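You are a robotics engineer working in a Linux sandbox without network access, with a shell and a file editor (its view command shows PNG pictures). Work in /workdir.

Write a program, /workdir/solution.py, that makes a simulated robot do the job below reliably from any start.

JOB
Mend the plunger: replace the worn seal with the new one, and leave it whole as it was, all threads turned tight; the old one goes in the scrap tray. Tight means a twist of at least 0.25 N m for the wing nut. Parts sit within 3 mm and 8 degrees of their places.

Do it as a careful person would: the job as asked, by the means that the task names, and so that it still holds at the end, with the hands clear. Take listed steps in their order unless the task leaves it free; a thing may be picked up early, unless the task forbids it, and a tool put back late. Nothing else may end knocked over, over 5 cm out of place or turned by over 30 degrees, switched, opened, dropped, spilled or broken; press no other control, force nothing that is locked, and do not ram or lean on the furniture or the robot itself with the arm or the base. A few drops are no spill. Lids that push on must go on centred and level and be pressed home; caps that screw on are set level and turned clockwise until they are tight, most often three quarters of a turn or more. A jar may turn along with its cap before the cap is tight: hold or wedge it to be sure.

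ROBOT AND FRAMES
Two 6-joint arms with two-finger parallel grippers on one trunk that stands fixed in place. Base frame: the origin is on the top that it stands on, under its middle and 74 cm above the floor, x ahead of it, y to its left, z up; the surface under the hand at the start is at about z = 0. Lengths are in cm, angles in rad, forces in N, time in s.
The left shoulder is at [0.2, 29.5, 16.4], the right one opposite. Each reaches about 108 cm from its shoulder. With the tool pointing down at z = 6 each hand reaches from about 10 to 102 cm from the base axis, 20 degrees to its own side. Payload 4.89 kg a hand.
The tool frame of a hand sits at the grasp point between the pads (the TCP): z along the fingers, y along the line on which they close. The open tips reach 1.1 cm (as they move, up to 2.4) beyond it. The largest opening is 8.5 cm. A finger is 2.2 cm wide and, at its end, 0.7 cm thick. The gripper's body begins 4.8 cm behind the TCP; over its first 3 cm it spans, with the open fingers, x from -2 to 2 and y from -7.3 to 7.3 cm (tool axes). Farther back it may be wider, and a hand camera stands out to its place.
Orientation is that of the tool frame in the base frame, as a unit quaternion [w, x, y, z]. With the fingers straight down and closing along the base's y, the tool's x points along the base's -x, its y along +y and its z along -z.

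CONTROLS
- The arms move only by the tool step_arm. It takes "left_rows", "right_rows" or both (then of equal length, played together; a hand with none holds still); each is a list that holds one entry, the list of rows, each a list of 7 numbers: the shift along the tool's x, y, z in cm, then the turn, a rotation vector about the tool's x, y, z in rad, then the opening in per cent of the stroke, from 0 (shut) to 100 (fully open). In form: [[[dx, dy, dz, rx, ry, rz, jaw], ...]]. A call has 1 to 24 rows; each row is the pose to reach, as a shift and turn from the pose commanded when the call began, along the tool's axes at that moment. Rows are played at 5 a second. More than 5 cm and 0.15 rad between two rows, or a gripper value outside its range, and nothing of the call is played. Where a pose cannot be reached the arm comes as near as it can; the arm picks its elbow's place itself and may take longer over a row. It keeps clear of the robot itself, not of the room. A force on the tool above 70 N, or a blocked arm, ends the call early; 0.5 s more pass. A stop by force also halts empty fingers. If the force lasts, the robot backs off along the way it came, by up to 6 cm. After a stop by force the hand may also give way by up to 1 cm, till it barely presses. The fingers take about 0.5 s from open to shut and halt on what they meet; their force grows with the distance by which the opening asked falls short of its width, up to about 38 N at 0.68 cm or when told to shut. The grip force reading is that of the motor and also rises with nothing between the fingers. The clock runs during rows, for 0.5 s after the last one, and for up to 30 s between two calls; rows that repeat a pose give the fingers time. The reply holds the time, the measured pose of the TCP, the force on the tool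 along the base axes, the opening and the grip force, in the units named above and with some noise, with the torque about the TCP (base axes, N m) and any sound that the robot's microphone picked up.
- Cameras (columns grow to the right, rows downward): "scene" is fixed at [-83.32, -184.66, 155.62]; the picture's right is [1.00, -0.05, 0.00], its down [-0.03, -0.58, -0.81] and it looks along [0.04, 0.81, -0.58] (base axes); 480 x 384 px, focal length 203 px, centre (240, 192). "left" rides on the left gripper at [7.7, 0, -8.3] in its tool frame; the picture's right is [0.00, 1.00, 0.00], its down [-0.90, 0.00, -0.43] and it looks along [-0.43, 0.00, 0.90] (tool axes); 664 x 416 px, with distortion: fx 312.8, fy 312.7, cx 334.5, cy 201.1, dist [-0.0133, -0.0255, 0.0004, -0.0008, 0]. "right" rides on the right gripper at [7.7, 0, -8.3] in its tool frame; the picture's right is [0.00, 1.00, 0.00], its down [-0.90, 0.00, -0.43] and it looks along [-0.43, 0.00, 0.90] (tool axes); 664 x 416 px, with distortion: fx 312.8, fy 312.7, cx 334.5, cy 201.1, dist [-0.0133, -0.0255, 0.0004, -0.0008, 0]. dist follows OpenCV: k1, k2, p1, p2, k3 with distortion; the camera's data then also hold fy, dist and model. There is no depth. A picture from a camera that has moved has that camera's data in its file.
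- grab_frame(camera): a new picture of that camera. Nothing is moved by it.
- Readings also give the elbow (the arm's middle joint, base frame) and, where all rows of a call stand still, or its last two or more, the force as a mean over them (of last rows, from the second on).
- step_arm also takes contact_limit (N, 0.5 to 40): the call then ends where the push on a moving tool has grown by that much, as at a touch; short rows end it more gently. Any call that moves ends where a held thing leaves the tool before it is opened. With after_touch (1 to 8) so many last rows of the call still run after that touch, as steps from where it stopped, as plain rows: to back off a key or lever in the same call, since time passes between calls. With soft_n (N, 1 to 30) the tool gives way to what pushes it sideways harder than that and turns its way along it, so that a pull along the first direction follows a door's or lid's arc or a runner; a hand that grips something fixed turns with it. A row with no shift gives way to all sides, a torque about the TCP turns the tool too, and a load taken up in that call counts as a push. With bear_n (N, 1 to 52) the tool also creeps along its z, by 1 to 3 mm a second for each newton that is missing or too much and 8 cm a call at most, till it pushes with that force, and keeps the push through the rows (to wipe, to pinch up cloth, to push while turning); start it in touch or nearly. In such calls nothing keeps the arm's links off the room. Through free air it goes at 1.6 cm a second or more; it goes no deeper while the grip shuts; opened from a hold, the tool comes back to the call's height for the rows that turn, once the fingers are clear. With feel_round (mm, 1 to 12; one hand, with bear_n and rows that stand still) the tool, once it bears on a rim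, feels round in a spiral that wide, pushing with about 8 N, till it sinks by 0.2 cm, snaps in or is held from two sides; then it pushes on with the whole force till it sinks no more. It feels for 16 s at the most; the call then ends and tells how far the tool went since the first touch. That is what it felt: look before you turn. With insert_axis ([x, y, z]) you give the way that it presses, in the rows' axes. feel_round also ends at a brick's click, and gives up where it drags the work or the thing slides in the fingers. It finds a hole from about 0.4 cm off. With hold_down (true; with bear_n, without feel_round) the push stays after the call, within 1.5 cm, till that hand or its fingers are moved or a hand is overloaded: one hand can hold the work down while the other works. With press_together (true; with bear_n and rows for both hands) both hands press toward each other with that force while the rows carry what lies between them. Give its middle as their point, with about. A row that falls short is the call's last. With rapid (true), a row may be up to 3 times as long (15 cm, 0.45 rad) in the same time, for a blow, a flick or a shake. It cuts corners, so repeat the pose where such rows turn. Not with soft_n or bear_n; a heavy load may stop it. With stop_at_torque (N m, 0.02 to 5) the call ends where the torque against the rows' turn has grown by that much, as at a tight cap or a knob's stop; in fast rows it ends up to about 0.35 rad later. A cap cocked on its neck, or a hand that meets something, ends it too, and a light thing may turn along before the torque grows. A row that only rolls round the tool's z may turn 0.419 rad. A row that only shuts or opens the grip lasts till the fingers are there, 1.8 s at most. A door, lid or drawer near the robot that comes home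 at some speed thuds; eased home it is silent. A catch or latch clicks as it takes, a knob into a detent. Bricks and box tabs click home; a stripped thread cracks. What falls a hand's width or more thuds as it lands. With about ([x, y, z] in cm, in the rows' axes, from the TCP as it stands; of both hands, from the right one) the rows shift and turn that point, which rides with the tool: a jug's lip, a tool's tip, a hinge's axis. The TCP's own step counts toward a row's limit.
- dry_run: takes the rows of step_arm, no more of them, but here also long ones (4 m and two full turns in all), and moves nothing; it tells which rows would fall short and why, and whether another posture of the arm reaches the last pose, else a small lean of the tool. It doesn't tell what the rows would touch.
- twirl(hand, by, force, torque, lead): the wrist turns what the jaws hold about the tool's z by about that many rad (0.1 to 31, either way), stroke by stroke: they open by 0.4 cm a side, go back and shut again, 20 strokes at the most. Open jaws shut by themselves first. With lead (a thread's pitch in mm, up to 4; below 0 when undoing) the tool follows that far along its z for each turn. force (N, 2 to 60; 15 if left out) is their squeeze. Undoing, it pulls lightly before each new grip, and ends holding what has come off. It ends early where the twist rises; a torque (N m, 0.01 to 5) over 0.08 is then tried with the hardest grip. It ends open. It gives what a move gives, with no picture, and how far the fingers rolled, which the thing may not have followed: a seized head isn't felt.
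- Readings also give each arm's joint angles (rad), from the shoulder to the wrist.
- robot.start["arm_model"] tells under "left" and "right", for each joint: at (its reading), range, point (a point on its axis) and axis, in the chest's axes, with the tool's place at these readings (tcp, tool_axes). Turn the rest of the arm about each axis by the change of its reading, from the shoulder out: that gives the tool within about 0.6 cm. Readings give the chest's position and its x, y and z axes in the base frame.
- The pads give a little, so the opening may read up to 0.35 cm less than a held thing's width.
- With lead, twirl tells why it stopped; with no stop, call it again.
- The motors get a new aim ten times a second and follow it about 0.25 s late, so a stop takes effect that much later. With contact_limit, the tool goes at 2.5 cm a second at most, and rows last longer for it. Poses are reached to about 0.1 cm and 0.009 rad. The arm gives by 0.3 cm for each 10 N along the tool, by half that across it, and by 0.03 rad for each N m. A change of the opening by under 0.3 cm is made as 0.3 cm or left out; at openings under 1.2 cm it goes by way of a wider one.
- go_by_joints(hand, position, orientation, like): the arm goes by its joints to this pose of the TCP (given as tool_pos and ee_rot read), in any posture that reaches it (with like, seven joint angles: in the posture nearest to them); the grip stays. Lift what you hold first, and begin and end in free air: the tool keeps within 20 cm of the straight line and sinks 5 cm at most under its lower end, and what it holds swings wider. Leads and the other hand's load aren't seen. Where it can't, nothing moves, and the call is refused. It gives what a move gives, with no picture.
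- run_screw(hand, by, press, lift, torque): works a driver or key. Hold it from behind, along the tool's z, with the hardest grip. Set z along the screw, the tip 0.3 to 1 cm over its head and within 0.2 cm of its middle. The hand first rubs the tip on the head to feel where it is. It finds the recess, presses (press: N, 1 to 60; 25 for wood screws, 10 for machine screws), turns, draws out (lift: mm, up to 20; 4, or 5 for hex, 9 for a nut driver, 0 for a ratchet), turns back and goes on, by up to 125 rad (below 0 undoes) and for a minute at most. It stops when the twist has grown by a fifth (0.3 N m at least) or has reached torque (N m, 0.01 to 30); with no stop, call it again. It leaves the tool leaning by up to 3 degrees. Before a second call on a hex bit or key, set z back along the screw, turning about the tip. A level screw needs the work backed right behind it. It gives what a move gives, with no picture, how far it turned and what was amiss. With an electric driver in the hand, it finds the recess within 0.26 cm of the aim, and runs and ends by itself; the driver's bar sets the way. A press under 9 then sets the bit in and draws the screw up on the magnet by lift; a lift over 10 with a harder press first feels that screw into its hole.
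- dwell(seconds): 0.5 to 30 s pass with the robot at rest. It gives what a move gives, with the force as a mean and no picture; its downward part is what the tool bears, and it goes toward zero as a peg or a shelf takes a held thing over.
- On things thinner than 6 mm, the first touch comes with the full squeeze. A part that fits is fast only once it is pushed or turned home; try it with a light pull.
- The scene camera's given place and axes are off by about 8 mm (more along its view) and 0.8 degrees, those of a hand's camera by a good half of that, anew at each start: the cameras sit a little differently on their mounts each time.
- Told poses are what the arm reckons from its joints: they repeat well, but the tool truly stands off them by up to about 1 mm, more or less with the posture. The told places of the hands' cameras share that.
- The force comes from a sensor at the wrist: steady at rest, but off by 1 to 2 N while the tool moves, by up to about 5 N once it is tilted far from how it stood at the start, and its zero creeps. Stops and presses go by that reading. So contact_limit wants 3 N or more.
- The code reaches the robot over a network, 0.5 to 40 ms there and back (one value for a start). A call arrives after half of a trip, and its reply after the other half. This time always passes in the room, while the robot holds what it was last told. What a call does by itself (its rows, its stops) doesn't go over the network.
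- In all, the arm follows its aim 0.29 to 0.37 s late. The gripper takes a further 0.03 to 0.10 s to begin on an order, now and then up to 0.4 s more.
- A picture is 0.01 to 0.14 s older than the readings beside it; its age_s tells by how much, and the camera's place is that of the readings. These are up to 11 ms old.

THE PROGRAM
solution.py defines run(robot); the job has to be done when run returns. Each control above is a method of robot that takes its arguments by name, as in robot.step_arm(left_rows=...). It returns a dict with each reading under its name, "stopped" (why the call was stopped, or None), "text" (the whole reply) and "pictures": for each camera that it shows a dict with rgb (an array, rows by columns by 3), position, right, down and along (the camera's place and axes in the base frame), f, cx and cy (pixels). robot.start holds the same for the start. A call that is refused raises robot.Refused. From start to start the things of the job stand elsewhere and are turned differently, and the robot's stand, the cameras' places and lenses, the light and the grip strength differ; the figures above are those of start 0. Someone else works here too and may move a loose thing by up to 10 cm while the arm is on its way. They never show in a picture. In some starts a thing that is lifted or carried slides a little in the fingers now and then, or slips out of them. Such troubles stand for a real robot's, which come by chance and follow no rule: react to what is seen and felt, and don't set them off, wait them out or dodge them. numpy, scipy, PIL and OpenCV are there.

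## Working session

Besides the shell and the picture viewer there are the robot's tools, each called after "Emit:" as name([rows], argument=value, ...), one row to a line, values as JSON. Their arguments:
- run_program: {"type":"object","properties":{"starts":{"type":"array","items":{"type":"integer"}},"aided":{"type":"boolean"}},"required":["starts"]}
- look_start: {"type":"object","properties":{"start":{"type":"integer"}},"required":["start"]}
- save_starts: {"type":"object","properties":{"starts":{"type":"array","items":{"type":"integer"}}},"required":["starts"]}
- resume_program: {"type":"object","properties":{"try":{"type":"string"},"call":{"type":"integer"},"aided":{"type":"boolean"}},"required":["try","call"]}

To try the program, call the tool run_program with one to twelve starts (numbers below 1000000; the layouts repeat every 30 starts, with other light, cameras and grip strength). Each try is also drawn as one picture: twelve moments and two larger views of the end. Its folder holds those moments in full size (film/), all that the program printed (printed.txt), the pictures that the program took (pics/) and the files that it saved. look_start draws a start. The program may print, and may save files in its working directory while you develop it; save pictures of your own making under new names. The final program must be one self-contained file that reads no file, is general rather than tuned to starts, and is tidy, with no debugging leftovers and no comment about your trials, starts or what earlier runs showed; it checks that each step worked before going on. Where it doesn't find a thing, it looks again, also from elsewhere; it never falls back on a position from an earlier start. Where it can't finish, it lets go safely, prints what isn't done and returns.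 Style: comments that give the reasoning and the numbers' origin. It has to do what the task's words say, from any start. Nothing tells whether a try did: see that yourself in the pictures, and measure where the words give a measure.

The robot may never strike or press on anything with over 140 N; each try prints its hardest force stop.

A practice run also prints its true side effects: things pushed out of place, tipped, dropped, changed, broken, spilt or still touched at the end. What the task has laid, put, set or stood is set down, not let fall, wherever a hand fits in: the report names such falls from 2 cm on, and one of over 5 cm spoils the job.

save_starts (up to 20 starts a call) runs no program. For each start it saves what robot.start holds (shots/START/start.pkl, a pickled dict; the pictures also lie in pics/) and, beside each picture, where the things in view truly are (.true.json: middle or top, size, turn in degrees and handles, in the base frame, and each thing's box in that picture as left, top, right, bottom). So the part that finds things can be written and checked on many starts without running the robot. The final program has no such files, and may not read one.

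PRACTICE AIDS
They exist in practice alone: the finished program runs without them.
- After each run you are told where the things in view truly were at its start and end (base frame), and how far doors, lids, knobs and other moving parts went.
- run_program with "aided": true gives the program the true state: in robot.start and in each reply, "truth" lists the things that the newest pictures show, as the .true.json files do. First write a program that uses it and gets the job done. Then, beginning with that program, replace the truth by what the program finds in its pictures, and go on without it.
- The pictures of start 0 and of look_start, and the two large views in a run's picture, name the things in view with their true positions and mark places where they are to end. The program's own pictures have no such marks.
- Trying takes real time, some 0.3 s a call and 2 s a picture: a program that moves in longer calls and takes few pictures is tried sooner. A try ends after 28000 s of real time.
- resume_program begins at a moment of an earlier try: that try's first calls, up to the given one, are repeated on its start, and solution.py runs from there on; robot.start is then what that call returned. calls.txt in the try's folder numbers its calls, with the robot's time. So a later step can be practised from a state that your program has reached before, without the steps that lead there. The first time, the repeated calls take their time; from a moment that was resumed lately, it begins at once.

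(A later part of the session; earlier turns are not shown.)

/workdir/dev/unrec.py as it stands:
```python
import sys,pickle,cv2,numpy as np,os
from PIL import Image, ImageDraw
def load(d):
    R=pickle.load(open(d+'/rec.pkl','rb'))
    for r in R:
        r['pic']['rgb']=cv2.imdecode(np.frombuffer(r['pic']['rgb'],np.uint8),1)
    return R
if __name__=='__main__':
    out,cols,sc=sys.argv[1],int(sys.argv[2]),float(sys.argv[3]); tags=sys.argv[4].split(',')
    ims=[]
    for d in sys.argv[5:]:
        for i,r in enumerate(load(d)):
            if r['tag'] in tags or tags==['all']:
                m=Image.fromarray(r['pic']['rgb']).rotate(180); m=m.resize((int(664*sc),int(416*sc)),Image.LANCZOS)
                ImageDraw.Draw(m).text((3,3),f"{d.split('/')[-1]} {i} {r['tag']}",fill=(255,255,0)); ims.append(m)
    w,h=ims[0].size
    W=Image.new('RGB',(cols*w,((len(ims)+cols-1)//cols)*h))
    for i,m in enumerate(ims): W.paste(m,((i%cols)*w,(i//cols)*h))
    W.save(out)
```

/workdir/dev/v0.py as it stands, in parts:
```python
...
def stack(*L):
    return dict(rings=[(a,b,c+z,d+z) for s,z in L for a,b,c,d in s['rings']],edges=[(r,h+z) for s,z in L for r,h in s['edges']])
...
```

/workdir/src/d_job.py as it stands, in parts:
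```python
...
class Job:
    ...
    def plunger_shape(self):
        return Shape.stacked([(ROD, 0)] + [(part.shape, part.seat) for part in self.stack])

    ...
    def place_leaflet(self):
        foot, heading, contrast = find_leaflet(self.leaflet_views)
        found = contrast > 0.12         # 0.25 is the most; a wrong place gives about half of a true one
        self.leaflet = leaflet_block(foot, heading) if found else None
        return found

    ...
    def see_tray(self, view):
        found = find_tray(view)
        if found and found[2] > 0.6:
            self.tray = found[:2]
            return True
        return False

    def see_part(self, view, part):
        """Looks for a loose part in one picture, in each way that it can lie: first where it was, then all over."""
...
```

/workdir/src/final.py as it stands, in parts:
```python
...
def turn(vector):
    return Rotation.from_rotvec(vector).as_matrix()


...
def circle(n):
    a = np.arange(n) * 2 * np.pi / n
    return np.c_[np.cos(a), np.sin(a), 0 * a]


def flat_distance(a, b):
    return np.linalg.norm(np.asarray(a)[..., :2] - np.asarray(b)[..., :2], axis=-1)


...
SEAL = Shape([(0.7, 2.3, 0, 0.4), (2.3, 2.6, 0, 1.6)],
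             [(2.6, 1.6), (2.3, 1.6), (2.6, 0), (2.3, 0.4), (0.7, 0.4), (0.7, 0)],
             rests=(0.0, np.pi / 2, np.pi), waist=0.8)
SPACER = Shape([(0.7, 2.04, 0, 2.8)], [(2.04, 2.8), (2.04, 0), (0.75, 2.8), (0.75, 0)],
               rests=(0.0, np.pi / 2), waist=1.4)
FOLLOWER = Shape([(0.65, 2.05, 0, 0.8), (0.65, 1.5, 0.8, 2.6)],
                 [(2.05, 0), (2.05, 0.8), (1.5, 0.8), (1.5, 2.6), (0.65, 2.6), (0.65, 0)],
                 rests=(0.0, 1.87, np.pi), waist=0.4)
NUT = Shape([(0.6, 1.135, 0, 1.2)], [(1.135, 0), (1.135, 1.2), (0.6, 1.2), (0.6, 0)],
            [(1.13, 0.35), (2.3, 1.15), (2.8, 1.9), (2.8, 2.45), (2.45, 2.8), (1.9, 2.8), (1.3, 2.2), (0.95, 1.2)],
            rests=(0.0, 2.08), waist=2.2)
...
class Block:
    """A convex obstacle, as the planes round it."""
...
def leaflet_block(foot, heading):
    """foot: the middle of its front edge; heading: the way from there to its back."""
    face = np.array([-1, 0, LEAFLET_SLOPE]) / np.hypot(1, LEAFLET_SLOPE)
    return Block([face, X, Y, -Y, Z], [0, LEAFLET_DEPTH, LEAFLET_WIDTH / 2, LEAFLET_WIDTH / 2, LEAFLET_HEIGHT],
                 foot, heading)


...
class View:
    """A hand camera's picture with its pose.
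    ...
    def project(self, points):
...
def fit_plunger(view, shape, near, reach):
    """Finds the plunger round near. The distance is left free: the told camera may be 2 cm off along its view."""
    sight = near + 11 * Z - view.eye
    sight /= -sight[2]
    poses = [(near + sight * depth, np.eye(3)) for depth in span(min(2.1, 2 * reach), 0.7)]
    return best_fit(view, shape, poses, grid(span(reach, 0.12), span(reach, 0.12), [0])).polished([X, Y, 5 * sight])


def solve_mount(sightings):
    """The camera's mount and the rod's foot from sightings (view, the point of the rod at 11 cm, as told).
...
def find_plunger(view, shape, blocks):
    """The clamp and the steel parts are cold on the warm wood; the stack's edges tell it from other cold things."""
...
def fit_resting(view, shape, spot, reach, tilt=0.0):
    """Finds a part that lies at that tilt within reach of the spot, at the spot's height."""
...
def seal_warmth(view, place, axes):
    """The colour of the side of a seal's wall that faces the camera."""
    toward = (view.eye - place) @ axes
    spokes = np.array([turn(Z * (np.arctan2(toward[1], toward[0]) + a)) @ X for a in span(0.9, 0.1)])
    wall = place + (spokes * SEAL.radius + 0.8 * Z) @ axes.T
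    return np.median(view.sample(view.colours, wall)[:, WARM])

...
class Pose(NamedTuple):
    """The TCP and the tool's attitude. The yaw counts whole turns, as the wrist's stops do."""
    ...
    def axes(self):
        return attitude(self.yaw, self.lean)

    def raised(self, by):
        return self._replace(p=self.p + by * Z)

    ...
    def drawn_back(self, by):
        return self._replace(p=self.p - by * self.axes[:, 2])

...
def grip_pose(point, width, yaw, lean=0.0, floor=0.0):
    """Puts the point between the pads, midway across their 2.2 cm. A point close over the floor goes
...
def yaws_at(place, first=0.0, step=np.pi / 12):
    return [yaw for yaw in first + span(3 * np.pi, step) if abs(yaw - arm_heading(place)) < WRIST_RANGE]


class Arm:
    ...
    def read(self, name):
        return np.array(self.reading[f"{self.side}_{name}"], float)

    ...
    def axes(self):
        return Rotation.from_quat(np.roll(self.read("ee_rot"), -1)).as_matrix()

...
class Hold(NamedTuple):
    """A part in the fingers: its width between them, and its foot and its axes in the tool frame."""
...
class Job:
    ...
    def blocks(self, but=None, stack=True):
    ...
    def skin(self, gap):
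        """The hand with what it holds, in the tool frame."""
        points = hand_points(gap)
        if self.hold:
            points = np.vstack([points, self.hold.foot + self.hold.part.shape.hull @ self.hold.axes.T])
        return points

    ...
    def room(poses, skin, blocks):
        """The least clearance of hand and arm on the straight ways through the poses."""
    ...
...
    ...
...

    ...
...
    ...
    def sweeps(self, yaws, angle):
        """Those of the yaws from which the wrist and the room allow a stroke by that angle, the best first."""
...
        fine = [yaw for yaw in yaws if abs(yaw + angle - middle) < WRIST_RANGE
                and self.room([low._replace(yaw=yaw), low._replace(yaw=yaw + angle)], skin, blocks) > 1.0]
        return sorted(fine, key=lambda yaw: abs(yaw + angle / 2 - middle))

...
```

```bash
        def anywhere():
            middle, heading = self.tray
            inside = middle + grid((-3.6, 0, 3.6), (-1.8, 1.8), [TRAY_FLOOR]) @ turn(Z * heading).T
            spots = [spot for spot in loose_spots(view, self.blocks(but=part)) if not self.in_tray(spot)]
            return spots + list(inside[view.sees(inside)])

        for spots in ([] if part.place is None else [part.spot], None):
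            fits = [fit_resting(view, part.shape, spot, 1.8, tilt)
                    for spot in (anywhere() if spots is None else spots) for tilt in part.shape.rests]
            fit = max(filter(believable, fits), key=lambda fit: fit.evidence, default=None)
            if fit:
                part.place, part.axes = fit.place, fit.axes
                return True
        return False

    def look_from(self, poses, sees):
        return any(self.visit(pose) and sees(self.look()) for pose in poses)

    @staticmethod
    def round_about(spot):
        """Views from over the spot and from four sides, as the plunger or a finger may hide it from one."""
        return [camera_at(spot * (1, 1, 0) + shift + 36 * Z, 0, -0.35) for shift in [0 * X, *circle(4) * 11]]

    def search(self, what, sees, near=None):
        if not self.look_from(([] if near is None else self.round_about(near)) + SURVEY, sees):
            raise Trouble(f"the {what} was not found")

    def recover(self, part):
        """A part that has slipped out or been moved lies near where it was, or has dropped back onto the rod."""
        def sees(view):
            return self.see_part(view, part)

        self.arm.grip(STROKE)
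        near = part.lost_at
        if near is not None:
            poses = self.round_about(near)
            if self.look_from(poses[:1], sees) or (flat_distance(near, self.rod) < 4 and self.find_on_rod(part)):
                return
            self.arm.opening = STROKE
            if self.look_from(poses[1:], sees):
                return
        self.search(part.name, sees)

    # ---- holding

    def close_on(self, part, foot, width):
        """Shuts 1 cm under the width, which gives the full grip; the pads give by up to 0.35 cm."""
        self.arm.grip(width - 1.0)
        if not -0.45 < self.arm.gap - width < 0.25:
            return False
        axes = self.arm.axes
        self.hold = Hold(part, width, (foot - self.arm.position) @ axes * (1, 0, 1), axes.T @ part.axes)
        return True

    def release(self, opening):
        self.arm.grip(opening)
        self.hold = None

    def slipped(self):
        """Without the part the jaws shut the rest of the way."""
        if self.hold is None or self.arm.gap > self.hold.width - 0.6:
            return False
        self.hold.part.lose(self.arm.position)
        if self.hold.part in self.stack:
            self.stack.remove(self.hold.part)
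        self.hold = None
        return True

    def check_grip(self):
        hold = self.hold
        if self.slipped():
            raise Trouble(f"the {hold.part.name} slipped out")

    def grips(self, part):
        """The ways to take a loose part. Upright, it is best taken with the hand upright, the nut by the
        hub's flanks between the wings. Toppled, the jaws close along the line that it is to be turned about."""
        (point, width), floor = part.pinch, part.spot[2]
        if abs(np.sin(part.tilt)) > 0.1:
            yaws = yaws_at(point, part.heading + np.pi / 2, np.pi)
        elif part.shape.wing:
            yaws = [yaw for yaw in yaws_at(point, part.heading) if abs(wrap(yaw - part.heading, np.pi)) < 0.3]
        else:
            yaws = yaws_at(point)
        choices = []
        for yaw, lean in itertools.product(yaws, LEANS):
            pose = grip_pose(point, width, yaw, lean, floor)
            level = level_lean(part.axes[:, 2] @ pose.axes)
            cost = 6 * abs(lean) if part.tilt < 0.1 else 6 * abs(level - allowed(level)) + abs(lean)
            choices.append((cost + 2 * abs(wrap(yaw - part.heading, np.pi)) * bool(part.shape.wing), pose))
        return choices

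    def pick_up(self, part):
        """Takes a loose part, once a look from close by finds it still where the hand is aimed."""
        for _ in range(5):
            (point, width), axes = part.pinch, part.axes
            self.arm.opening = width + PLAY
            pose = self.approach(self.grips(part), width + PLAY, self.blocks(but=part), lambda pose: pose.drawn_back(HOVER))
            if pose is None:
                part.lose(point)
                raise Trouble(f"the {part.name} lies where the hand cannot get at it")
            if not self.see_part(self.look(), part):
                part.lose(point)
                raise Trouble(f"the {part.name} is not where it was")
            turned = abs(wrap(part.heading - np.arctan2(axes[1, 0], axes[0, 0]), np.pi))
            if np.linalg.norm(part.pinch[0] - point) < 0.6 and part.axes[:, 2] @ axes[:, 2] > 0.98 and turned < 0.2:
                break
        else:
            raise Trouble(f"the {part.name} does not keep its place")
        pose = min((choice for _, choice in self.grips(part)),
                   key=lambda other: abs(other.yaw - pose.yaw) + abs(other.lean - pose.lean))
        self.arm.move(pose.drawn_back(4.0))
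        self.arm.feel(pose, 0.3)
        if self.arm.pose.steps_to(pose, 0.35, 0.1) > 1 or not self.close_on(part, part.place, width):
            self.release(width + PLAY)
            self.withdraw(HOVER)
            raise Trouble(f"the {part.name} could not be gripped")
        part.place = None
        self.withdraw(4.0)

    def carry_pose(self, spot, yaw, lean):
        """The pose that brings the held part's middle over the spot, and its or a finger's lowest point down to it."""
        axes, hold = attitude(yaw, lean), self.hold
        middle = axes @ (hold.foot + hold.axes[:, 2] * hold.part.shape.height / 2)
        return Pose(spot - middle * (1, 1, 0) - (self.skin(hold.width) @ axes[2]).min() * Z, yaw, lean)

    def set_down(self, pose, floor, opening):
        """Lowers the held part till the floor takes it, and only then lets go."""
        hold = self.hold
        touched = self.arm.feel(pose.raised(0.6), 0.3) or self.arm.feel(pose.raised(-0.8), 0.1, limit=4.0)
        self.check_grip()
        if not touched or self.arm.position[2] > pose.p[2] + SLIDE:
            self.withdraw(HOVER)
            raise Trouble(f"the {hold.part.name} did not come down where it should")
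        part, axes = hold.part, self.arm.axes
        part.place, part.axes = self.arm.position + axes @ hold.foot, axes @ hold.axes
        rest = min(part.shape.rests, key=lambda tilt: abs(tilt - part.tilt))
        part.place, part.axes = part.shape.resting(np.r_[part.spot[:2], floor], part.heading, rest)
        self.release(opening)
        self.withdraw(HOVER)

    def free_spots(self):
        """Places on the bench with room for the open hand, those near the plunger first."""
        spots = grid(np.arange(12, 55, 1.5), np.arange(-45, 28, 1.5), [0])
        spots = spots[flat_distance(spots, RIGHT_BASE) > 30]     # nearer in, the arm's own base is in the way
        blocks = self.blocks() + [Block.box(self.tray[0], *TRAY[:2] / 2, 0, TRAY[2], self.tray[1])]
        blocks += [Block.post(pose.p, 2, 3) for pose in self.failed]
        room = np.min([block.distance_across(spots) for block in blocks], 0)
        score = np.minimum(room, 7.5) - 0.15 * flat_distance(spots, self.rod)
        for _ in range(25):
            spot = spots[score.argmax()]
            score[flat_distance(spots, spot) < 4] = -np.inf
            yield spot

    def lay_down(self):
        """Stands the held part on the bench. A toppled one is turned as far upright as the hand can lean,
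        and settles from there; the next look tells whether it needs another turn."""
        hold = self.hold
        lean = allowed(level_lean(hold.axes[:, 2]))
        for spot in self.free_spots():
            pose = self.approach([(0, self.carry_pose(spot, yaw, lean)) for yaw in yaws_at(spot)], hold.width + PLAY,
                                 self.blocks(), lambda pose: pose.raised(4.0), tries=8)
            if pose:
                return self.set_down(pose, 0.0, hold.width + PLAY)
        raise Trouble(f"no place was found for the {hold.part.name}")

    def scrap(self):
        """Sets the worn seal in the tray, in its middle if the hand has room there."""
        opening, level = self.hold.width + 1.0, allowed(level_lean(self.hold.axes[:, 2]))
        for _ in range(5):
            middle, heading = self.tray
            pose = None
            for leans, shifts in (([level], [0 * X]), (LEANS[:5], grid((-2, 0, 2), (-0.8, 0.8), [0]))):
                pose = pose or self.approach(
                    [(6 * abs(lean - level), self.carry_pose(middle + turn(Z * heading) @ shift + TRAY_FLOOR * Z, yaw, lean))
                     for shift in shifts for lean in leans for yaw in yaws_at(middle, heading, np.pi / 6)],
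                    opening, self.blocks(), lambda pose: pose.raised(12.0))
            if pose is None:
                raise Trouble("the hand cannot get at the scrap tray")
            if not self.see_tray(self.look()):
                self.search("scrap tray", self.see_tray, middle)
            elif flat_distance(middle, self.tray[0]) < 1.0 and abs(wrap(heading - self.tray[1], np.pi)) < 0.15:
                pose = pose._replace(p=pose.p + self.tray[0] - middle)
                self.arm.move(pose.raised(4.0), speed=2.5)
                self.set_down(pose, TRAY_FLOOR, opening)
                self.scrapped = True
                return
        raise Trouble("the scrap tray does not keep its place")

    # ---- on the rod

    def rod_grip(self, part, height, yaw):
        return grip_pose(self.rod + (height + part.tips + PAD) * Z, part.width, yaw)

    def over_rod(self, poses, opening):
        pose = self.approach([(0, pose) for pose in poses], opening, self.blocks(stack=False),
                             lambda pose: pose.at_height(OVER_ROD))
        if pose is None:
            raise Trouble("the hand cannot get at the plunger")
        return pose

    def leave_rod(self):
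        self.arm.resync()
        self.arm.move(self.arm.pose.at_height(OVER_ROD), speed=2.0)

    def grip_on_rod(self, part, height, yaws, opening):
        """Comes down round a part whose foot is at that height on the rod and shuts on it; False if it is not there."""
        self.arm.opening = opening
        pose = self.over_rod([self.rod_grip(part, height, yaw) for yaw in yaws], opening)
        self.arm.move(pose.at_height(OVER_ROD - 1))
        if self.arm.feel(pose.raised(1.5), 0.4) or self.arm.feel(pose, 0.2) or not self.close_on(
                part, self.rod + height * Z, part.width):
            self.release(opening)
            self.leave_rod()
            return False
        return True

    def find_on_rod(self, part):
        """The picture tells at what height the part may hang, the jaws whether it does. One that is not
        down on its seat is drawn off again."""
        self.arm.opening = STROKE
        if not self.travel(Pose(self.rod + (OVER_ROD + 2) * Z, 0.0)):
            return False
        view = self.look()
        fit = max((fit_resting(view, part.shape, self.rod + z * Z, 0.0) for z in np.arange(part.seat, ROD_TOP + 0.3, 0.25)),
                  key=lambda fit: fit.match)
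        if part is self.nut:
            if fit.match > GOOD:
                self.stack.append(part)
                self.nut_height = ROD_TOP
                self.undo_nut()
            return fit.match > GOOD
        part.axes = np.eye(3)
        hanging = [fit.place[2]] if fit.match > GOOD and fit.place[2] > part.seat + 0.6 else []
        for height in hanging + [part.seat]:
            if self.grip_on_rod(part, height, yaws_at(self.rod), part.width + PLAY):
                self.stack.append(part)
                if height == part.seat:
                    self.release(part.width + PLAY)
                    self.leave_rod()
                else:
                    self.draw_off()
                return True
        return False

    def slide(self, height):
        """Moves the held part along the rod. Its bore has only 0.1 cm of play and can catch on the thread's edge."""
        way = int(np.sign(height - self.arm.pose.p[2]))
        for _ in range(4):
            caught = self.arm.feel(self.arm.pose.at_height(height), 0.3, limit=8.0)
            self.check_grip()
            if caught:
                self.arm.feel_round(3.0, way)
                self.check_grip()
            if way * (self.arm.position[2] - height) > -0.3:
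                return True
        return False

    def draw_off(self):
        part = self.hold.part
        if not self.slide(OVER_ROD):
            raise Trouble(f"the {part.name} sticks on the rod")
        if part in self.stack:
            self.stack.remove(part)

    def take_off(self, part):
        part.axes = np.eye(3)
        if not self.grip_on_rod(part, part.seat, yaws_at(self.rod), part.width + PLAY):
            raise Trouble(f"the {part.name} could not be gripped on the rod")
        self.draw_off()

    def onto_rod(self, yaws, depth):
        """Lowers the held part over the rod's end, by depth at the most; tells the pose at which it is
        on its seat and whether it touched."""
        part = self.hold.part
        seat = self.over_rod([self.carry_pose(self.rod + part.seat * Z, yaw, 0.0) for yaw in yaws], part.width + PLAY)
        end = seat.raised(ROD_TOP - part.seat)
        self.arm.move(end.raised(SLIDE + 0.5))
        touched = self.arm.feel(end.raised(0.4), 0.2, limit=4.0) or self.arm.feel(end.raised(-depth), 0.1, limit=4.0)
        self.check_grip()
        return seat, touched

    def put_on(self, part):
        seat, touched = self.onto_rod(yaws_at(self.rod), 1.0)
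        if touched:
            self.arm.feel_round(5.0, -1)
            self.check_grip()
        if self.arm.position[2] > seat.p[2] + SLIDE:
            self.slide(seat.p[2] + SLIDE - 0.3)
        touched = self.arm.feel(self.arm.pose.at_height(seat.p[2] - 0.7), 0.1, limit=8.0)
        self.check_grip()
        if not touched or not -0.4 < self.arm.position[2] - seat.p[2] < SLIDE:
            self.draw_off()
            raise Trouble(f"the {part.name} did not go down on its seat")
        self.release(part.width + PLAY)
        self.stack.append(part)
        self.leave_rod()

    # ---- the wing nut

    def sweeps(self, yaws, angle):
        """Those of the yaws from which the wrist and the room allow a stroke by that angle, the best first."""
        skin, blocks, middle = self.skin(WINGS_FREE), self.blocks(stack=False), arm_heading(self.rod)
        low = self.rod_grip(self.nut, self.nut.seat, 0.0)
        fine = [yaw for yaw in yaws if abs(yaw + angle - middle) < WRIST_RANGE
                and self.room([low._replace(yaw=yaw), low._replace(yaw=yaw + angle)], skin, blocks) > 1.0]
        return sorted(fine, key=lambda yaw: abs(yaw + angle / 2 - middle))

    def see_wings(self):
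        """Finds how the nut is turned, from over the rod; from another side, should the light dazzle."""
        for swing in (0, 1.0, -1.0):
            yaw = self.arm.pose.yaw if swing == 0 else arm_heading(self.rod) + swing
            if self.travel(Pose(self.rod + OVER_ROD * Z, yaw)):
                fit = fit_resting(self.look(), NUT, self.rod + self.nut_height * Z, 0.0)
                if fit.match > 0.42:
                    self.nut.axes = fit.axes
                    return
        raise Trouble("the wing nut is not on the rod where it should be")

    def grip_nut(self, angle):
        self.arm.opening = WINGS_FREE
        self.see_wings()
        yaws = self.sweeps(yaws_at(self.rod, self.nut.heading, np.pi), angle)
        if not self.grip_on_rod(self.nut, self.nut_height, yaws, WINGS_FREE):
            raise Trouble("the fingers missed the wing nut's hub")

    def stroke(self, angle, **options):
        """Turns the gripped nut and goes with it along the thread; True if the twist stopped it."""
        yaw = self.arm.pose.yaw
        stopped = self.arm.nudge(PITCH * angle / (2 * np.pi) * Z, angle, **options)
        self.nut_height += PITCH * (self.arm.pose.yaw - yaw) / (2 * np.pi)
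        self.check_grip()
        return stopped

    def regrip_nut(self, angle):
        self.release(WINGS_FREE)
        self.arm.nudge(angle=angle, rate=0.4)
        self.nut.axes = turn(Z * self.arm.pose.yaw)
        if not self.close_on(self.nut, self.rod + self.nut_height * Z, self.nut.width):
            raise Trouble("the fingers missed the wing nut's hub")

    def threaded(self):
        """A pull of 0.3 cm meets 6 to 10 N while the thread holds, and next to none once the nut is free."""
        before = self.arm.force[2]
        self.arm.nudge(0.3 * Z)
        pull = before - self.arm.force[2]
        self.arm.nudge(-0.3 * Z)
        self.check_grip()
        return pull > 3.0

    def undo_nut(self):
        """Half turns by the hub until, near the rod's end, a light pull lifts the nut."""
        self.grip_nut(np.pi)
        while self.nut_height < ROD_TOP + 0.6:
            self.stroke(np.pi)
            if self.nut_height > ROD_TOP - 0.3 and not self.threaded():
                self.arm.resync()
                return self.draw_off()
            self.regrip_nut(-np.pi)
        raise Trouble("the wing nut does not come off")

    def start_nut(self):
        """Sets the nut on the rod's end and turns it till the thread holds it."""
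        _, touched = self.onto_rod(self.sweeps(yaws_at(self.rod), -np.pi)[:3], 0.4)
        self.nut_height = ROD_TOP
        if not touched or self.stroke(-np.pi, rate=0.2, stop_at_torque=0.15) or not self.threaded():
            self.arm.resync()
            self.draw_off()
            raise Trouble("the wing nut did not take the thread")
        self.release(WINGS_FREE)
        self.stack.append(self.nut)
        self.leave_rod()

    def do_up_nut(self):
        """Runs the nut down in half turns until the twist rises, which must be at the follower."""
        if self.nut_height > self.nut.seat + 0.2:
            self.grip_nut(-np.pi)
            while not self.stroke(-np.pi, rate=0.2, stop_at_torque=0.15) and self.nut_height > self.nut.seat - 0.3:
                self.regrip_nut(np.pi)
            self.release(WINGS_FREE)
            self.leave_rod()
            if self.nut_height > self.nut.seat + 0.3:
                self.undo_nut()
                raise Trouble("the wing nut jams before it is down")
        self.nut_height = self.nut.seat
        self.tighten()

    def tighten(self):
        """The hub slips in the pads at about 0.3 N m, so for the last bit the fingers' edges push the wings,
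        in small steps: the twist is read at rest after each."""
        for _ in range(6):
            self.see_wings()
            self.arm.opening = PUSHING
            yaws = self.sweeps(yaws_at(self.rod, self.nut.heading - 0.4, np.pi), -1.4)
            pose = self.over_rod([Pose(self.rod + (self.nut.seat + 0.5 + tip(PUSHING)) * Z, yaw) for yaw in yaws], PUSHING)
            self.arm.move(pose.raised(2.8))
            twist = 0.0
            if not self.arm.feel(pose, 0.3):
                zero = self.arm.twist
                while twist < TIGHT and self.arm.pose.yaw > pose.yaw - 1.2:
                    if twist < 0.1:
                        self.arm.nudge(angle=pose.yaw - 1.25 - self.arm.pose.yaw, rate=0.03, stop_at_torque=0.12)
                    self.arm.nudge(angle=-0.015)
                    twist = self.arm.twist - zero
                self.arm.nudge(angle=0.3)
            self.leave_rod()
            if twist >= TIGHT:
                self.tight = True
                return
        raise Trouble("the wing nut did not get tight")

    # ---- the whole

    def inspect(self):
        """A last look: the plunger stands whole and the worn seal lies in the tray."""
        self.arm.opening = STROKE
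        self.travel(Pose(self.rod + (OVER_ROD + 4) * Z, 0.0))
        if fit_plunger(self.look(), self.plunger_shape(), self.rod, 0.3).match < 0.42:
            raise Trouble("the plunger does not look as it should")
        self.search("worn seal", lambda view: self.see_tray(view) and self.see_part(view, self.worn), self.tray[0])
        self.scrapped = self.inspected = self.in_tray(self.worn.spot)

    def fit_next(self):
        """A part goes on the rod only from an upright hand; taken otherwise, it is first stood in the open."""
        part = self.wanted[len(self.stack)]
        self.pick_up(part)
        if part.tilt < 0.1 and abs(self.arm.pose.lean) < 0.1:
            self.start_nut() if part is self.nut else self.put_on(part)

    def step(self):
        """Does what is due next, going by where each part is, so that the job goes on after any mishap."""
        missing = [part for part in self.parts if part.place is None and part not in self.stack]
        if self.wanted is None:
            self.get_bearings()
        elif self.hold:
            self.scrap() if self.hold.part is self.worn else self.lay_down()
        elif missing:
            self.recover(missing[0])
        elif self.stack != self.wanted[:len(self.stack)]:
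            self.undo_nut() if self.stack[-1] is self.nut else self.take_off(self.stack[-1])
        elif not self.scrapped:
            self.pick_up(self.worn)
        elif self.stack != self.wanted:
            self.fit_next()
        elif not self.tight:
            self.do_up_nut()
        else:
            self.inspect()

    def back_off(self):
        """After a mishap: takes note of a lost part and gets the hand clear of the plunger."""
        self.arm.resync()
        self.slipped()
        if self.tried:
            self.failed.append(self.tried)
        self.tried = None
        if self.rod is not None and flat_distance(self.arm.position, self.rod) < 2 and self.arm.position[2] < OVER_ROD - 0.5:
            if self.hold and self.hold.part not in self.stack and not self.slide(OVER_ROD):
                self.hold.part.lose(self.rod)
            if self.arm.position[2] < OVER_ROD - 0.5:
                self.release(WINGS_FREE)
                self.leave_rod()

    def undone(self):
        todo = [(not self.scrapped, "the worn seal is not in the scrap tray"),
                (self.stack != self.wanted, "the plunger is not rebuilt on the new seal"),
                (not self.tight, "the wing nut is not tightened"), (not self.inspected, "the last look is lacking")]
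        return [text for open_, text in todo if open_]

    def run(self):
        """A job without mishap takes 17 steps. It is given up once the same mishap has come four times."""
        mishaps = []
        for _ in range(120):
            try:
                if mishaps and self.shaken:
                    self.shaken = False
                    self.back_off()
                self.step()
            except (Trouble, self.robot.Refused) as mishap:
                print(f"Mishap: {mishap}")
                mishaps.append(str(mishap))
                self.shaken = True
                if mishaps.count(str(mishap)) == 4:
                    break
            if self.inspected:
                print("Done: the new seal is in, the wing nut tight and the worn seal in the scrap tray.")
                return
        self.give_up()

    def give_up(self):
        try:
            self.back_off()
            if self.hold:
                self.lay_down()
            self.withdraw(HOVER)
        except (Trouble, self.robot.Refused) as mishap:
            print(f"Mishap: {mishap}")
        print("Not done: " + "; ".join(self.undone()) + ".")


def run(robot):
    Job(robot).run()
E
cat > dev/wrap.py <<'E'

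# ======== development wrapper (not part of the final program)
import pickle, traceback, time as _time
np.set_printoptions(precision=2, suppress=True, linewidth=200)
LOG = open('log.txt', 'w'); REC = []; STATE = dict(truth={}, n=0, t=0, tag=[], now={}, dry=0)
def log(*a): print(f"[{STATE['n']} {STATE['t']:.0f}]", *a, file=LOG, flush=True)
def true_name(job, part):
    return {'lower seal': 'worn seal', 'upper seal': 'seal', 'spacer': 'brass spacer'}.get(part.name, part.name)
class Spy:
    def __init__(s, robot): s.r, s.start, s.Refused = robot, robot.start, robot.Refused
    def __getattr__(s, name):
        def call(**kw):
            try: out = getattr(s.r, name)(**kw)
            except s.Refused as e: log('  REFUSED', name, str(e)[:150]); STATE['n'] += 1; raise
            STATE['n'] += 1; STATE['t'] = out.get('time', STATE['t']); STATE['last'] = out
            if name == 'dry_run':
                if 'fall short' in out['text']: log('  dry:', out['text'][:150].replace('\n', ' '))
            elif name != 'grab_frame':
                extra = [l for l in out['text'].split('\n') if l and not l.startswith(('left', 'right', 'chest', 'head', 'time', 'stopped'))]
                if 'feel_round' in kw: log('  FEELROUND', kw['feel_round'], kw.get('insert_axis'), out['right_tool_pos'])
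                if out['stopped'] or extra: log('  stop:', (out['stopped'] or '').replace('stopped in ', '').replace('(right hand): the force on the tool changed by as much as was asked', 'touch').split(';')[0][:70], out['right_tool_pos'], out['right_contact_force'], 'gap', out['right_finger_gap'], *extra)
                print(STATE['n'], STATE['t'], STATE['tag'][-1:], out['right_tool_pos'], out.get('right_mean force', out['right_contact_force']), out['right_wrist_torque'], out['right_finger_gap'], out['right_finger_force'], file=CALLS, flush=True)
            for t in out.get('truth') or []:
                if 'centre' in t:
                    old = STATE['truth'].get(t['name']); j = STATE.get('job')
                    if name == 'grab_frame' and old and j and np.linalg.norm(np.subtract(old['centre'], t['centre'])) > .4 and (t['name'] in ('leaflet', 'scrap tray')):
                        log('  MOVED', t['name'], old['centre'], '->', t['centre'], old['yaw'], t['yaw'], t['tilt'])
                    STATE['truth'][t['name']] = t
            return out
        return call
CALLS = open('calls_dev.txt', 'w')
def traced(name):
    f = getattr(Job, name)
    def g(s, *a, **k):
        STATE['tag'].append(name); lab = ' '.join(x.name for x in a if isinstance(x, Part)) or (s.hold.part.name if s.hold else '')
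        log(name, lab)
        try:
            out = f(s, *a, **k)
            if out is False: log(name, '-> False')
            return out
        except Trouble as e:
            if not getattr(e, 'told', 0): log('TROUBLE in', name, e, s.arm.position); e.told = 1
            raise
        finally: STATE['tag'].pop()
    setattr(Job, name, g)
for _n in 'park_left survey calibrate undo_nut lay_down take_off scrap pick_up put_on start_nut do_up_nut tighten search recover find_on_rod inspect back_off give_up'.split():
    traced(_n)
_look = Job.look
def look(s):
    v = _look(s); out = STATE['last']; p = dict(out['pictures']['right']); p['rgb'] = cv2.imencode('.png', p['rgb'])[1].tobytes()
    REC.append(dict(tag=STATE['tag'][-1] if STATE['tag'] else '', n=STATE['n'], pic=p, pos=s.arm.position, rot=s.arm.axes, gap=s.arm.gap, truth=out.get('truth'), mount=s.mount, rod=s.rod,
                    held=s.hold and s.hold.part.name, stack=[q.name for q in s.stack], places={q.name: (q.place, q.axes) for q in s.parts}, tray=s.tray, black=s.black_below,
                    leaflet=s.leaflet and (s.leaflet.normals, s.leaflet.offsets)))
    STATE['now'] = {t['name']: t for t in out.get('truth') or [] if 'centre' in t}
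    return v
Job.look = look
_see = Job.see_part
def see_part(s, view, part):
    was = None if part.place is None else part.spot
    ok = _see(s, view, part); t = STATE['truth'].get(true_name(s, part))
    note = 'SHIFTED' if ok and was is not None and flat_distance(was, part.spot) > 1 else 'TOPPLED' if ok and part.tilt > .1 else ''
    m = Fit(view, part.shape, part.place, part.axes).match if ok else 0
    log('  see', part.name, ok, *((part.spot, 'tilt %.0f m %.2f' % (np.degrees(part.tilt), m)) if ok else ()), note, f'pic {len(REC) - 1}',
        *(('err', (part.spot - t['centre'])[:2], 'true tilt', t['tilt']) if t and ok else ('true', t and (t['centre'], t['tilt']))))
    return ok
Job.see_part = see_part
_appr = Job.approach
def approach(s, *a, **k):
    p = _appr(s, *a, **k); log('  approach', p and (p.p, float(round(p.yaw, 2)), float(round(p.lean, 2))), 'LEAN' if p and abs(p.lean) > .1 else ''); return p
Job.approach = approach
_cal = Job.get_bearings
def get_bearings(s):
    _cal(s); log('  mount', s.mount * (1, 1, 1, 57, 57, 57), 'rod', s.rod, 'worn', s.worn.name, 'black %.2f' % s.black_below, 'leaflet', s.leaflet is not None)
Job.get_bearings = get_bearings
_close = Job.close_on
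def close_on(s, part, foot, width):
    ok = _close(s, part, foot, width)
    if not ok: log('  close failed', part.name, s.arm.gap)
    return ok
Job.close_on = close_on
_ti = Job.tighten
def tighten(s):
    log('  NOTE nut height before tighten', round(STATE.get('nh', 0), 2)); _ti(s)
Job.tighten = tighten
_st = Job.stroke
def stroke(s, *a, **k):
    r = _st(s, *a, **k); STATE['nh'] = s.nut_height; return r
Job.stroke = stroke
_init = Job.__init__
def init(s, robot): _init(s, robot); STATE['job'] = s
Job.__init__ = init
_run = run
def run(robot):
    try: _run(Spy(robot)); log('END', STATE['job'].undone())
    except Exception as e:
        log('FAIL', traceback.format_exc()[-900:]); print('FAIL', repr(e)[:100])
        try: STATE['job'].look(); log(STATE['now'])
        except Exception: pass
    pickle.dump(REC, open('rec.pkl', 'wb'))
E
cat > dev/sum.sh <<'E'
# summary of the last batch's logs
cd /workdir; N=${1:-$(ls -d runs/* | tail -1 | sed 's/runs\/\([0-9]*\)_.*/\1/')}
for d in $(ls -d runs/${N}_* | sort -t t -k3 -n); do echo "== $d"; mkdir -p data/${d#runs/}; cp $d/rec.pkl $d/log.txt data/${d#runs/}/ 2>/dev/null; grep -E "MOVED|SHIFTED|TOPPLED|TROUBLE|REFUSED|LEAN|FEELROUND|False|FAIL|Error|END|None|failed|recover|dry:|since|sound|heard|NOTE" $d/log.txt | cut -c1-${2:-160} | awk '!(/dry:/ && c++>1)' | head -${3:-20}; done; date
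E
sh dev/build.sh; python3 -m pyflakes src/final.py 2>&1 | head
```

```text
python3.13: No module named pyflakes
```

```bash
cd /workdir; cat > dev/h.py <<'E'
import sys,time; sys.path.insert(0,'dev')
exec(open('src/final.py').read())
from unrec import load
np.set_printoptions(precision=2,suppress=True,linewidth=200)
SH={'lower seal':SEAL,'upper seal':SEAL,'new seal':SEAL,'spacer':SPACER,'follower':FOLLOWER,'wing nut':NUT}
TN={'lower seal':'worn seal','upper seal':'seal','spacer':'brass spacer'}
def V(r,m=None):
    v=View(r['pic'],r['mount'] if m is None else m); v.hand=(r['pos'],r['rot'],r['gap']); return v
def crop(r,v,centre,h,size,fits=(),cols=((0,255,255),(255,0,255))):
    u0=v.project(np.array(centre,float)).astype(int)-h; k=size/2/h
    im=cv2.copyMakeBorder(r['pic']['rgb'],400,400,400,400,0)[u0[1]+400:u0[1]+400+2*h,u0[0]+400:u0[0]+400+2*h]
    im=cv2.resize(im,(size,size),interpolation=cv2.INTER_CUBIC)
    for f,c in zip(fits,cols):
        for p in (v.project(f.points+f.place)-u0+.5)*k-.5: cv2.circle(im,tuple(np.round(p).astype(int)),1,c,-1)
    return im[::-1,::-1].copy()
def sheet(T,cols,out='m.png'):
    T=T+[T[0]*0]*(-len(T)%cols); cv2.imwrite(out,np.vstack([np.hstack(T[i:i+cols]) for i in range(0,len(T),cols)])[...,::-1])
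class Fake:
    class Refused(Exception): pass
    start=dict(right_tool_pos=[30,-5,20.5],right_ee_rot=[0,0,1,0],right_finger_gap=8.5,left_tool_pos=[56,4,34],left_ee_rot=[0,0,1,0],left_finger_gap=8.5)
def truths(R):
    T={}
    for r in R:
        for t in r['truth'] or []:
            if 'centre' in t: T.setdefault(t['name'],t)
    return T
def job_of(r):
    j=Job(Fake()); j.mount=r['mount']; j.rod=r['rod']; j.tray=r['tray']; j.worn=j.stack[0]; j.black_below=r.get('black')
    if r['leaflet']: j.leaflet=Block(*r['leaflet'],(0,0))
    j.stack=[p for p in j.parts if p.name in r['stack']]
    for p in j.parts:
        q=r['places'][p.name]
        if isinstance(q,tuple): p.place,p.axes=q
        else: p.place=q
    j.by={p.name:p for p in j.parts}
    return j
E
cat > dev/t13.py <<'E'
exec(open('dev/h.py').read())
for k in map(int,sys.argv[1:] or range(30)):
    T=truths(load(f'data/c{k}')); j=Job(Fake()); t0=time.time()
    j.rod=np.array([*T['follower']['centre'][:2],0]); L=T['leaflet']; lh=np.radians(L['yaw']+90)
    j.leaflet=leaflet_block(np.array(L['centre'])*(1,1,0)-turn(Z*lh)@X*9.65,lh)
    j.tray=(np.array(T['scrap tray']['centre'])*(1,1,0),np.radians(T['scrap tray']['yaw']))
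    j.new.place=np.array(T['new seal']['centre'])*(1,1,0)
    j.arm.pose=Pose(j.rod+20.5*Z,0.5)
    j.stack=[]
    sk=j.skin(6.8); B=j.blocks(but=j.new)
    g=[(round(j.room([p,p.drawn_back(7)],sk,B),1),p.lean,round(p.yaw,1),c) for c,p in j.grips(j.new)]
    ok=[x for x in g if x[0]>.25]
    best=min(ok,key=lambda x:x[3]+3*max(0,1.6-x[0]),default=None)
    p=j.new; pose=grip_pose(*p.pinch,0.); j.hold=Hold(p,5.2,(p.place-pose.p)@pose.axes,pose.axes.T)
    sk=j.skin(6.2); B=j.blocks()
    tr=[j.room([q,q.raised(12)],sk,B) for q in [j.carry_pose(j.tray[0]+.4*Z,y,0.) for y in yaws_at(j.tray[0],j.tray[1],np.pi/6)]]
    j.hold=None; sw=len(j.sweeps(yaws_at(j.rod,np.pi/2,np.pi),np.pi)),len(j.sweeps(yaws_at(j.rod),-np.pi))
    sp=[]
    for part in j.parts[4:0:-1]:
        for n,s in enumerate(j.free_spots()):
            if max(j.room([q],j.skin(6.8),j.blocks()) for q in [Pose(s+2.5*Z,y) for y in yaws_at(s)])>1.5: break
        part.place=s; sp.append((n,*map(float,s[:2]-j.rod[:2])))
    print(k,'new',len(ok),best and tuple(map(float,best[:3])),'tray %.1f/%d'%(max(tr),sum(np.array(tr)>.25)),'sw',sw,'spots',' '.join('%d:%.0f,%.0f'%x for x in sp),'%.0fs'%(time.time()-t0))
E
python3 dev/t13.py
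```

```text
0 new 39 (1.5, 0.25, -1.3) tray 1.6/10 sw (1, 9) spots 0:-12,0 0:6,14 0:4,-16 1:14,20 1s
1 new 95 (2.1, 0.0, -2.1) tray 1.6/11 sw (1, 9) spots 0:-12,0 0:12,6 0:0,14 0:4,-14 2s
2 new 85 (2.4, 0.0, -1.8) tray 1.6/11 sw (1, 9) spots 0:0,14 0:-10,15 1:10,15 1:-9,-3 2s
3 new 36 (3.9, 0.45, -2.9) tray 1.6/11 sw (1, 9) spots 0:-12,0 1:-14,10 1:8,10 1:12,22 2s
4 new 33 (3.4, 0.45, -2.6) tray 1.4/10 sw (1, 9) spots 0:9,-12 0:4,12 0:9,0 0:6,23 2s
5 new 121 (3.7, 0.0, -1.8) tray 1.6/11 sw (1, 10) spots 0:-12,-0 0:-2,-12 0:3,18 0:-15,10 2s
6 new 79 (1.7, 0.0, -1.6) tray 1.6/11 sw (1, 9) spots 0:-12,0 0:3,-14 0:-16,-10 0:8,11 2s
7 new 47 (2.6, 0.25, -1.8) tray 1.6/10 sw (1, 9) spots 0:11,7 0:-1,13 0:-10,-0 0:-10,10 2s
8 new 47 (1.5, 0.25, -2.4) tray 1.6/11 sw (1, 9) spots 0:-12,0 0:0,-14 0:10,4 0:-10,-10 1s
9 new 55 (1.7, 0.0, -0.5) tray 1.6/11 sw (1, 10) spots 0:-12,0 0:0,14 1:-10,10 1:10,12 2s
10 new 110 (1.6, 0.0, -2.1) tray 1.6/11 sw (1, 9) spots 0:-12,0 0:0,14 0:-10,10 2:-14,-10 2s
11 new 108 (3.4, 0.0, -2.4) tray 1.6/10 sw (1, 9) spots 0:-12,-4 0:4,14 0:11,-4 0:-10,7 2s
12 new 56 (1.6, 0.25, -2.6) tray 1.6/11 sw (1, 10) spots 0:-12,-0 0:3,-14 0:-9,12 0:15,12 2s
13 new 33 (1.1, 0.25, -1.0) tray 1.6/10 sw (1, 9) spots 0:4,14 0:10,2 0:14,13 0:10,-6 1s
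14 new 32 (1.7, -0.5, 0.5) tray 1.6/11 sw (1, 9) spots 0:-12,0 0:10,0 0:0,14 1:6,-14 2s
15 new 61 (1.7, 0.25, -2.6) tray 1.6/11 sw (1, 9) spots 0:-12,0 0:12,4 0:-2,14 0:0,-14 2s
16 new 102 (2.7, 0.0, -2.4) tray 1.6/11 sw (1, 9) spots 0:-12,0 0:-9,-12 0:4,14 0:8,-13 2s
17 new 70 (1.8, 0.0, -2.4) tray 1.6/11 sw (1, 9) spots 0:11,1 0:-12,-4 0:-1,14 0:-10,6 2s
18 new 43 (2.4, 0.0, -0.3) tray 1.6/11 sw (1, 9) spots 0:0,-14 0:-3,14 0:-10,-12 0:-14,9 2s
19 new 25 (3.5, 0.45, -2.1) tray 1.6/11 sw (1, 9) spots 0:0,-14 0:8,14 0:9,3 0:4,24 2s
20 new 86 (2.6, 0.0, -2.1) tray 1.6/11 sw (1, 9) spots 0:-2,14 0:10,-10 0:19,9 0:12,-2 1s
21 new 41 (1.7, -0.25, 0.3) tray 1.6/10 sw (1, 9) spots 0:-12,0 0:0,14 0:-10,10 0:10,10 1s
22 new 119 (3.9, 0.0, -2.4) tray 1.6/11 sw (1, 10) spots 0:-1,-14 0:4,14 0:11,6 0:-10,0 1s
23 new 22 (2.1, -0.25, 0.3) tray 1.6/10 sw (1, 9) spots 0:10,-10 0:-5,14 0:4,20 1:14,21 2s
24 new 33 (1.9, 0.0, -0.3) tray -0.0/0 sw (1, 9) spots 0:-2,14 1:-12,12 1:-18,0 1:8,18 2s
25 new 60 (1.7, 0.0, -0.3) tray 1.6/11 sw (1, 9) spots 0:-12,-4 0:4,-14 0:-10,10 0:17,8 2s
26 new 60 (1.8, 0.0, 0.0) tray 1.6/11 sw (1, 9) spots 0:-12,0 0:10,-3 0:0,-14 0:-3,14 1s
27 new 76 (2.3, 0.0, -1.8) tray 1.6/10 sw (1, 9) spots 0:0,14 0:2,-14 1:-10,12 1:10,5 1s
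28 new 0 None tray 1.6/9 sw (1, 10) spots 0:12,6 0:-0,14 0:2,-14 1:-8,-10 1s
29 new 97 (3.2, 0.0, -1.8) tray 1.6/10 sw (1, 9) spots 0:-12,0 0:12,0 0:0,-14 0:10,-10 1s
```

```bash
cd /workdir; cat > dev/t4.py <<'E'
exec(open('dev/h.py').read())
for s in map(int,sys.argv[1:] or range(30)):
    R=load(f'data/c{s}'); T=truths(R); j=Job(Fake())
    t0=time.time()
    X0=np.array([*T['follower']['centre'][:2],0]); m=np.zeros(6); W=j.plunger_shape()
    j.leaflet_views=[V(R[0],m),V(R[1],m)]; j.place_leaflet(); f=find_plunger(V(R[1],m),W,j.blocks()); q0=f.match
    S=[]; rod=f.place
    for k,r in enumerate(R[2:7]):
        v=V(r,m); f=fit_plunger(v,W,rod,2.0 if k<1 else 1.2 if k<3 else .6)
        S.append((v,(f.place+11*Z-v.eye)@v.axes)); m,rod,bad=solve_mount(S)
    j.rod=rod; j.leaflet_views=[V(R[0],m),V(R[1],m)]; j.place_leaflet(); v=j.leaflet_views[1]; j.see_tray(v)
    w=[np.median([seal_warmth(q,rod+z*Z,np.eye(3)) for q,_ in S if flat_distance(q.eye,rod)>6]) for z in (6.6,9.8)]
    j.worn=j.stack[0]; j.black_below=np.mean(w); t1=time.time()
    N=np.array(T['new seal']['centre'])*(1,1,0); out=[]
    for r in (R[1],R[7]):
        v=V(r,m); ok=j.see_part(v,j.new)
        if ok:
            fs=[fit_resting(v,SEAL,j.new.spot,1.8,t) for t in SEAL.rests]
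            out.append('%s t%.1f w%.2f '%((j.new.spot-N)[:2],j.new.tilt,seal_warmth(v,j.new.place,j.new.axes))+' '.join('%.2f/%.0f'%(f.match,f.evidence) for f in fs))
        else: out.append('NONE')
    print(s,'P%.2f'%q0,np.round(w,2),' | '.join(out),'%.0fs'%(time.time()-t1),flush=True)
E
python3 dev/t4.py
```

```text
0 P0.76 [0.22 0.78] [-0.11  0.09] t0.0 w0.68 0.87/131 0.48/30 0.81/76 | [-0.04 -0.01] t0.0 w0.63 0.89/137 0.42/20 0.84/81 15s
1 P0.77 [0.17 0.74] [0.15 0.16] t0.0 w0.61 0.87/132 0.25/-4 0.86/85 | [0.07 0.  ] t0.0 w0.63 0.88/135 0.38/14 0.84/79 17s
2 P0.75 [0.11 0.71] [0.01 0.04] t0.0 w0.62 0.86/133 0.08/-21 0.83/82 | [-0.05  0.02] t0.0 w0.60 0.86/130 0.27/-3 0.79/73 15s
3 P0.75 [0.07 0.64] [0.2  0.12] t0.0 w0.62 0.85/124 0.50/29 0.76/69 | [ 0.22 -0.  ] t0.0 w0.63 0.86/134 0.29/-1 0.82/78 16s
4 P0.76 [0.16 0.72] [-0.03  0.1 ] t0.0 w0.66 0.87/132 0.43/19 0.82/79 | [-0.11 -0.02] t0.0 w0.54 0.91/145 -0.01/-24 0.89/89 19s
5 P0.76 [0.11 0.7 ] [ 0.23 -0.16] t0.0 w0.55 0.89/139 0.33/5 0.89/91 | [ 0.08 -0.15] t0.0 w0.55 0.87/131 0.31/1 0.81/76 19s
6 P0.71 [0.09 0.67] [-0.13 -0.08] t0.0 w0.51 0.88/137 0.39/15 0.86/87 | [-0.08 -0.17] t0.0 w0.50 0.86/131 0.17/-10 0.80/75 18s
7 P0.78 [0.12 0.7 ] [0.04 0.33] t0.0 w0.61 0.88/133 0.33/4 0.83/81 | [0.07 0.09] t0.0 w0.49 0.90/143 0.02/-21 0.87/87 17s
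8 P0.74 [0.1  0.71] [0.26 0.3 ] t0.0 w0.52 0.85/127 0.43/18 0.82/78 | [0.02 0.06] t0.0 w0.50 0.91/144 0.27/-4 0.89/89 17s
9 P0.75 [0.15 0.75] [-0.06 -0.06] t0.0 w0.62 0.80/116 0.26/-5 0.81/79 | [-0.04 -0.11] t0.0 w0.54 0.86/131 0.21/-8 0.77/71 16s
10 P0.73 [0.08 0.68] [0.03 0.01] t0.0 w0.54 0.88/136 0.61/52 0.87/89 | [-0.04  0.  ] t0.0 w0.52 0.89/136 0.51/36 0.81/77 18s
11 P0.79 [0.19 0.78] [-0.    0.17] t0.0 w0.62 0.81/117 0.31/2 0.76/69 | [-0.08  0.06] t0.0 w0.65 0.85/127 0.20/-11 0.76/69 19s
12 P0.73 [0.21 0.83] [ 0.03 -0.02] t0.0 w0.67 0.85/127 0.44/21 0.83/80 | [-0.01 -0.14] t0.0 w0.57 0.88/138 0.54/39 0.83/79 21s
13 P0.76 [0.09 0.64] [-0.18  0.05] t0.0 w0.59 0.88/135 0.32/3 0.84/83 | [-0.17 -0.03] t0.0 w0.47 0.90/138 0.06/-18 0.79/72 19s
14 P0.73 [0.04 0.64] [-0.13  0.02] t0.0 w0.60 0.88/132 0.46/22 0.82/78 | [-0.17  0.01] t0.0 w0.46 0.92/146 0.08/-17 0.89/89 16s
15 P0.74 [0.12 0.68] [-0.07 -0.16] t0.0 w0.54 0.86/129 0.40/14 0.78/74 | [ 0.06 -0.17] t0.0 w0.46 0.88/137 0.16/-13 0.85/83 19s
16 P0.62 [0.15 0.77] [0.05 0.24] t0.0 w0.55 0.84/124 0.29/-1 0.80/75 | [-0.07  0.02] t0.0 w0.56 0.88/136 0.27/-5 0.84/82 19s
17 P0.75 [0.03 0.69] [0.18 0.11] t0.0 w0.51 0.82/122 0.25/-6 0.81/78 | [ 0.05 -0.05] t0.0 w0.52 0.88/134 0.05/-19 0.80/75 20s
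18 P0.60 [0.15 0.74] [-0.22  0.12] t0.0 w0.68 0.88/137 0.41/19 0.86/88 | [-0.07  0.03] t0.0 w0.62 0.88/135 0.29/-2 0.81/75 21s
19 P0.62 [0.22 0.79] [ 0.06 -0.29] t0.0 w0.69 0.89/136 0.40/15 0.85/83 | [ 0.05 -0.19] t0.0 w0.55 0.90/143 0.04/-20 0.87/86 21s
20 P0.76 [0.08 0.63] [ 0.21 -0.26] t0.0 w0.57 0.88/137 0.06/-19 0.86/88 | [ 0.07 -0.17] t0.0 w0.53 0.89/135 0.22/-6 0.78/72 18s
Still running in the background as job /tmp/bash_jobs.1000/0b8470701d6d (pid 4201).
```

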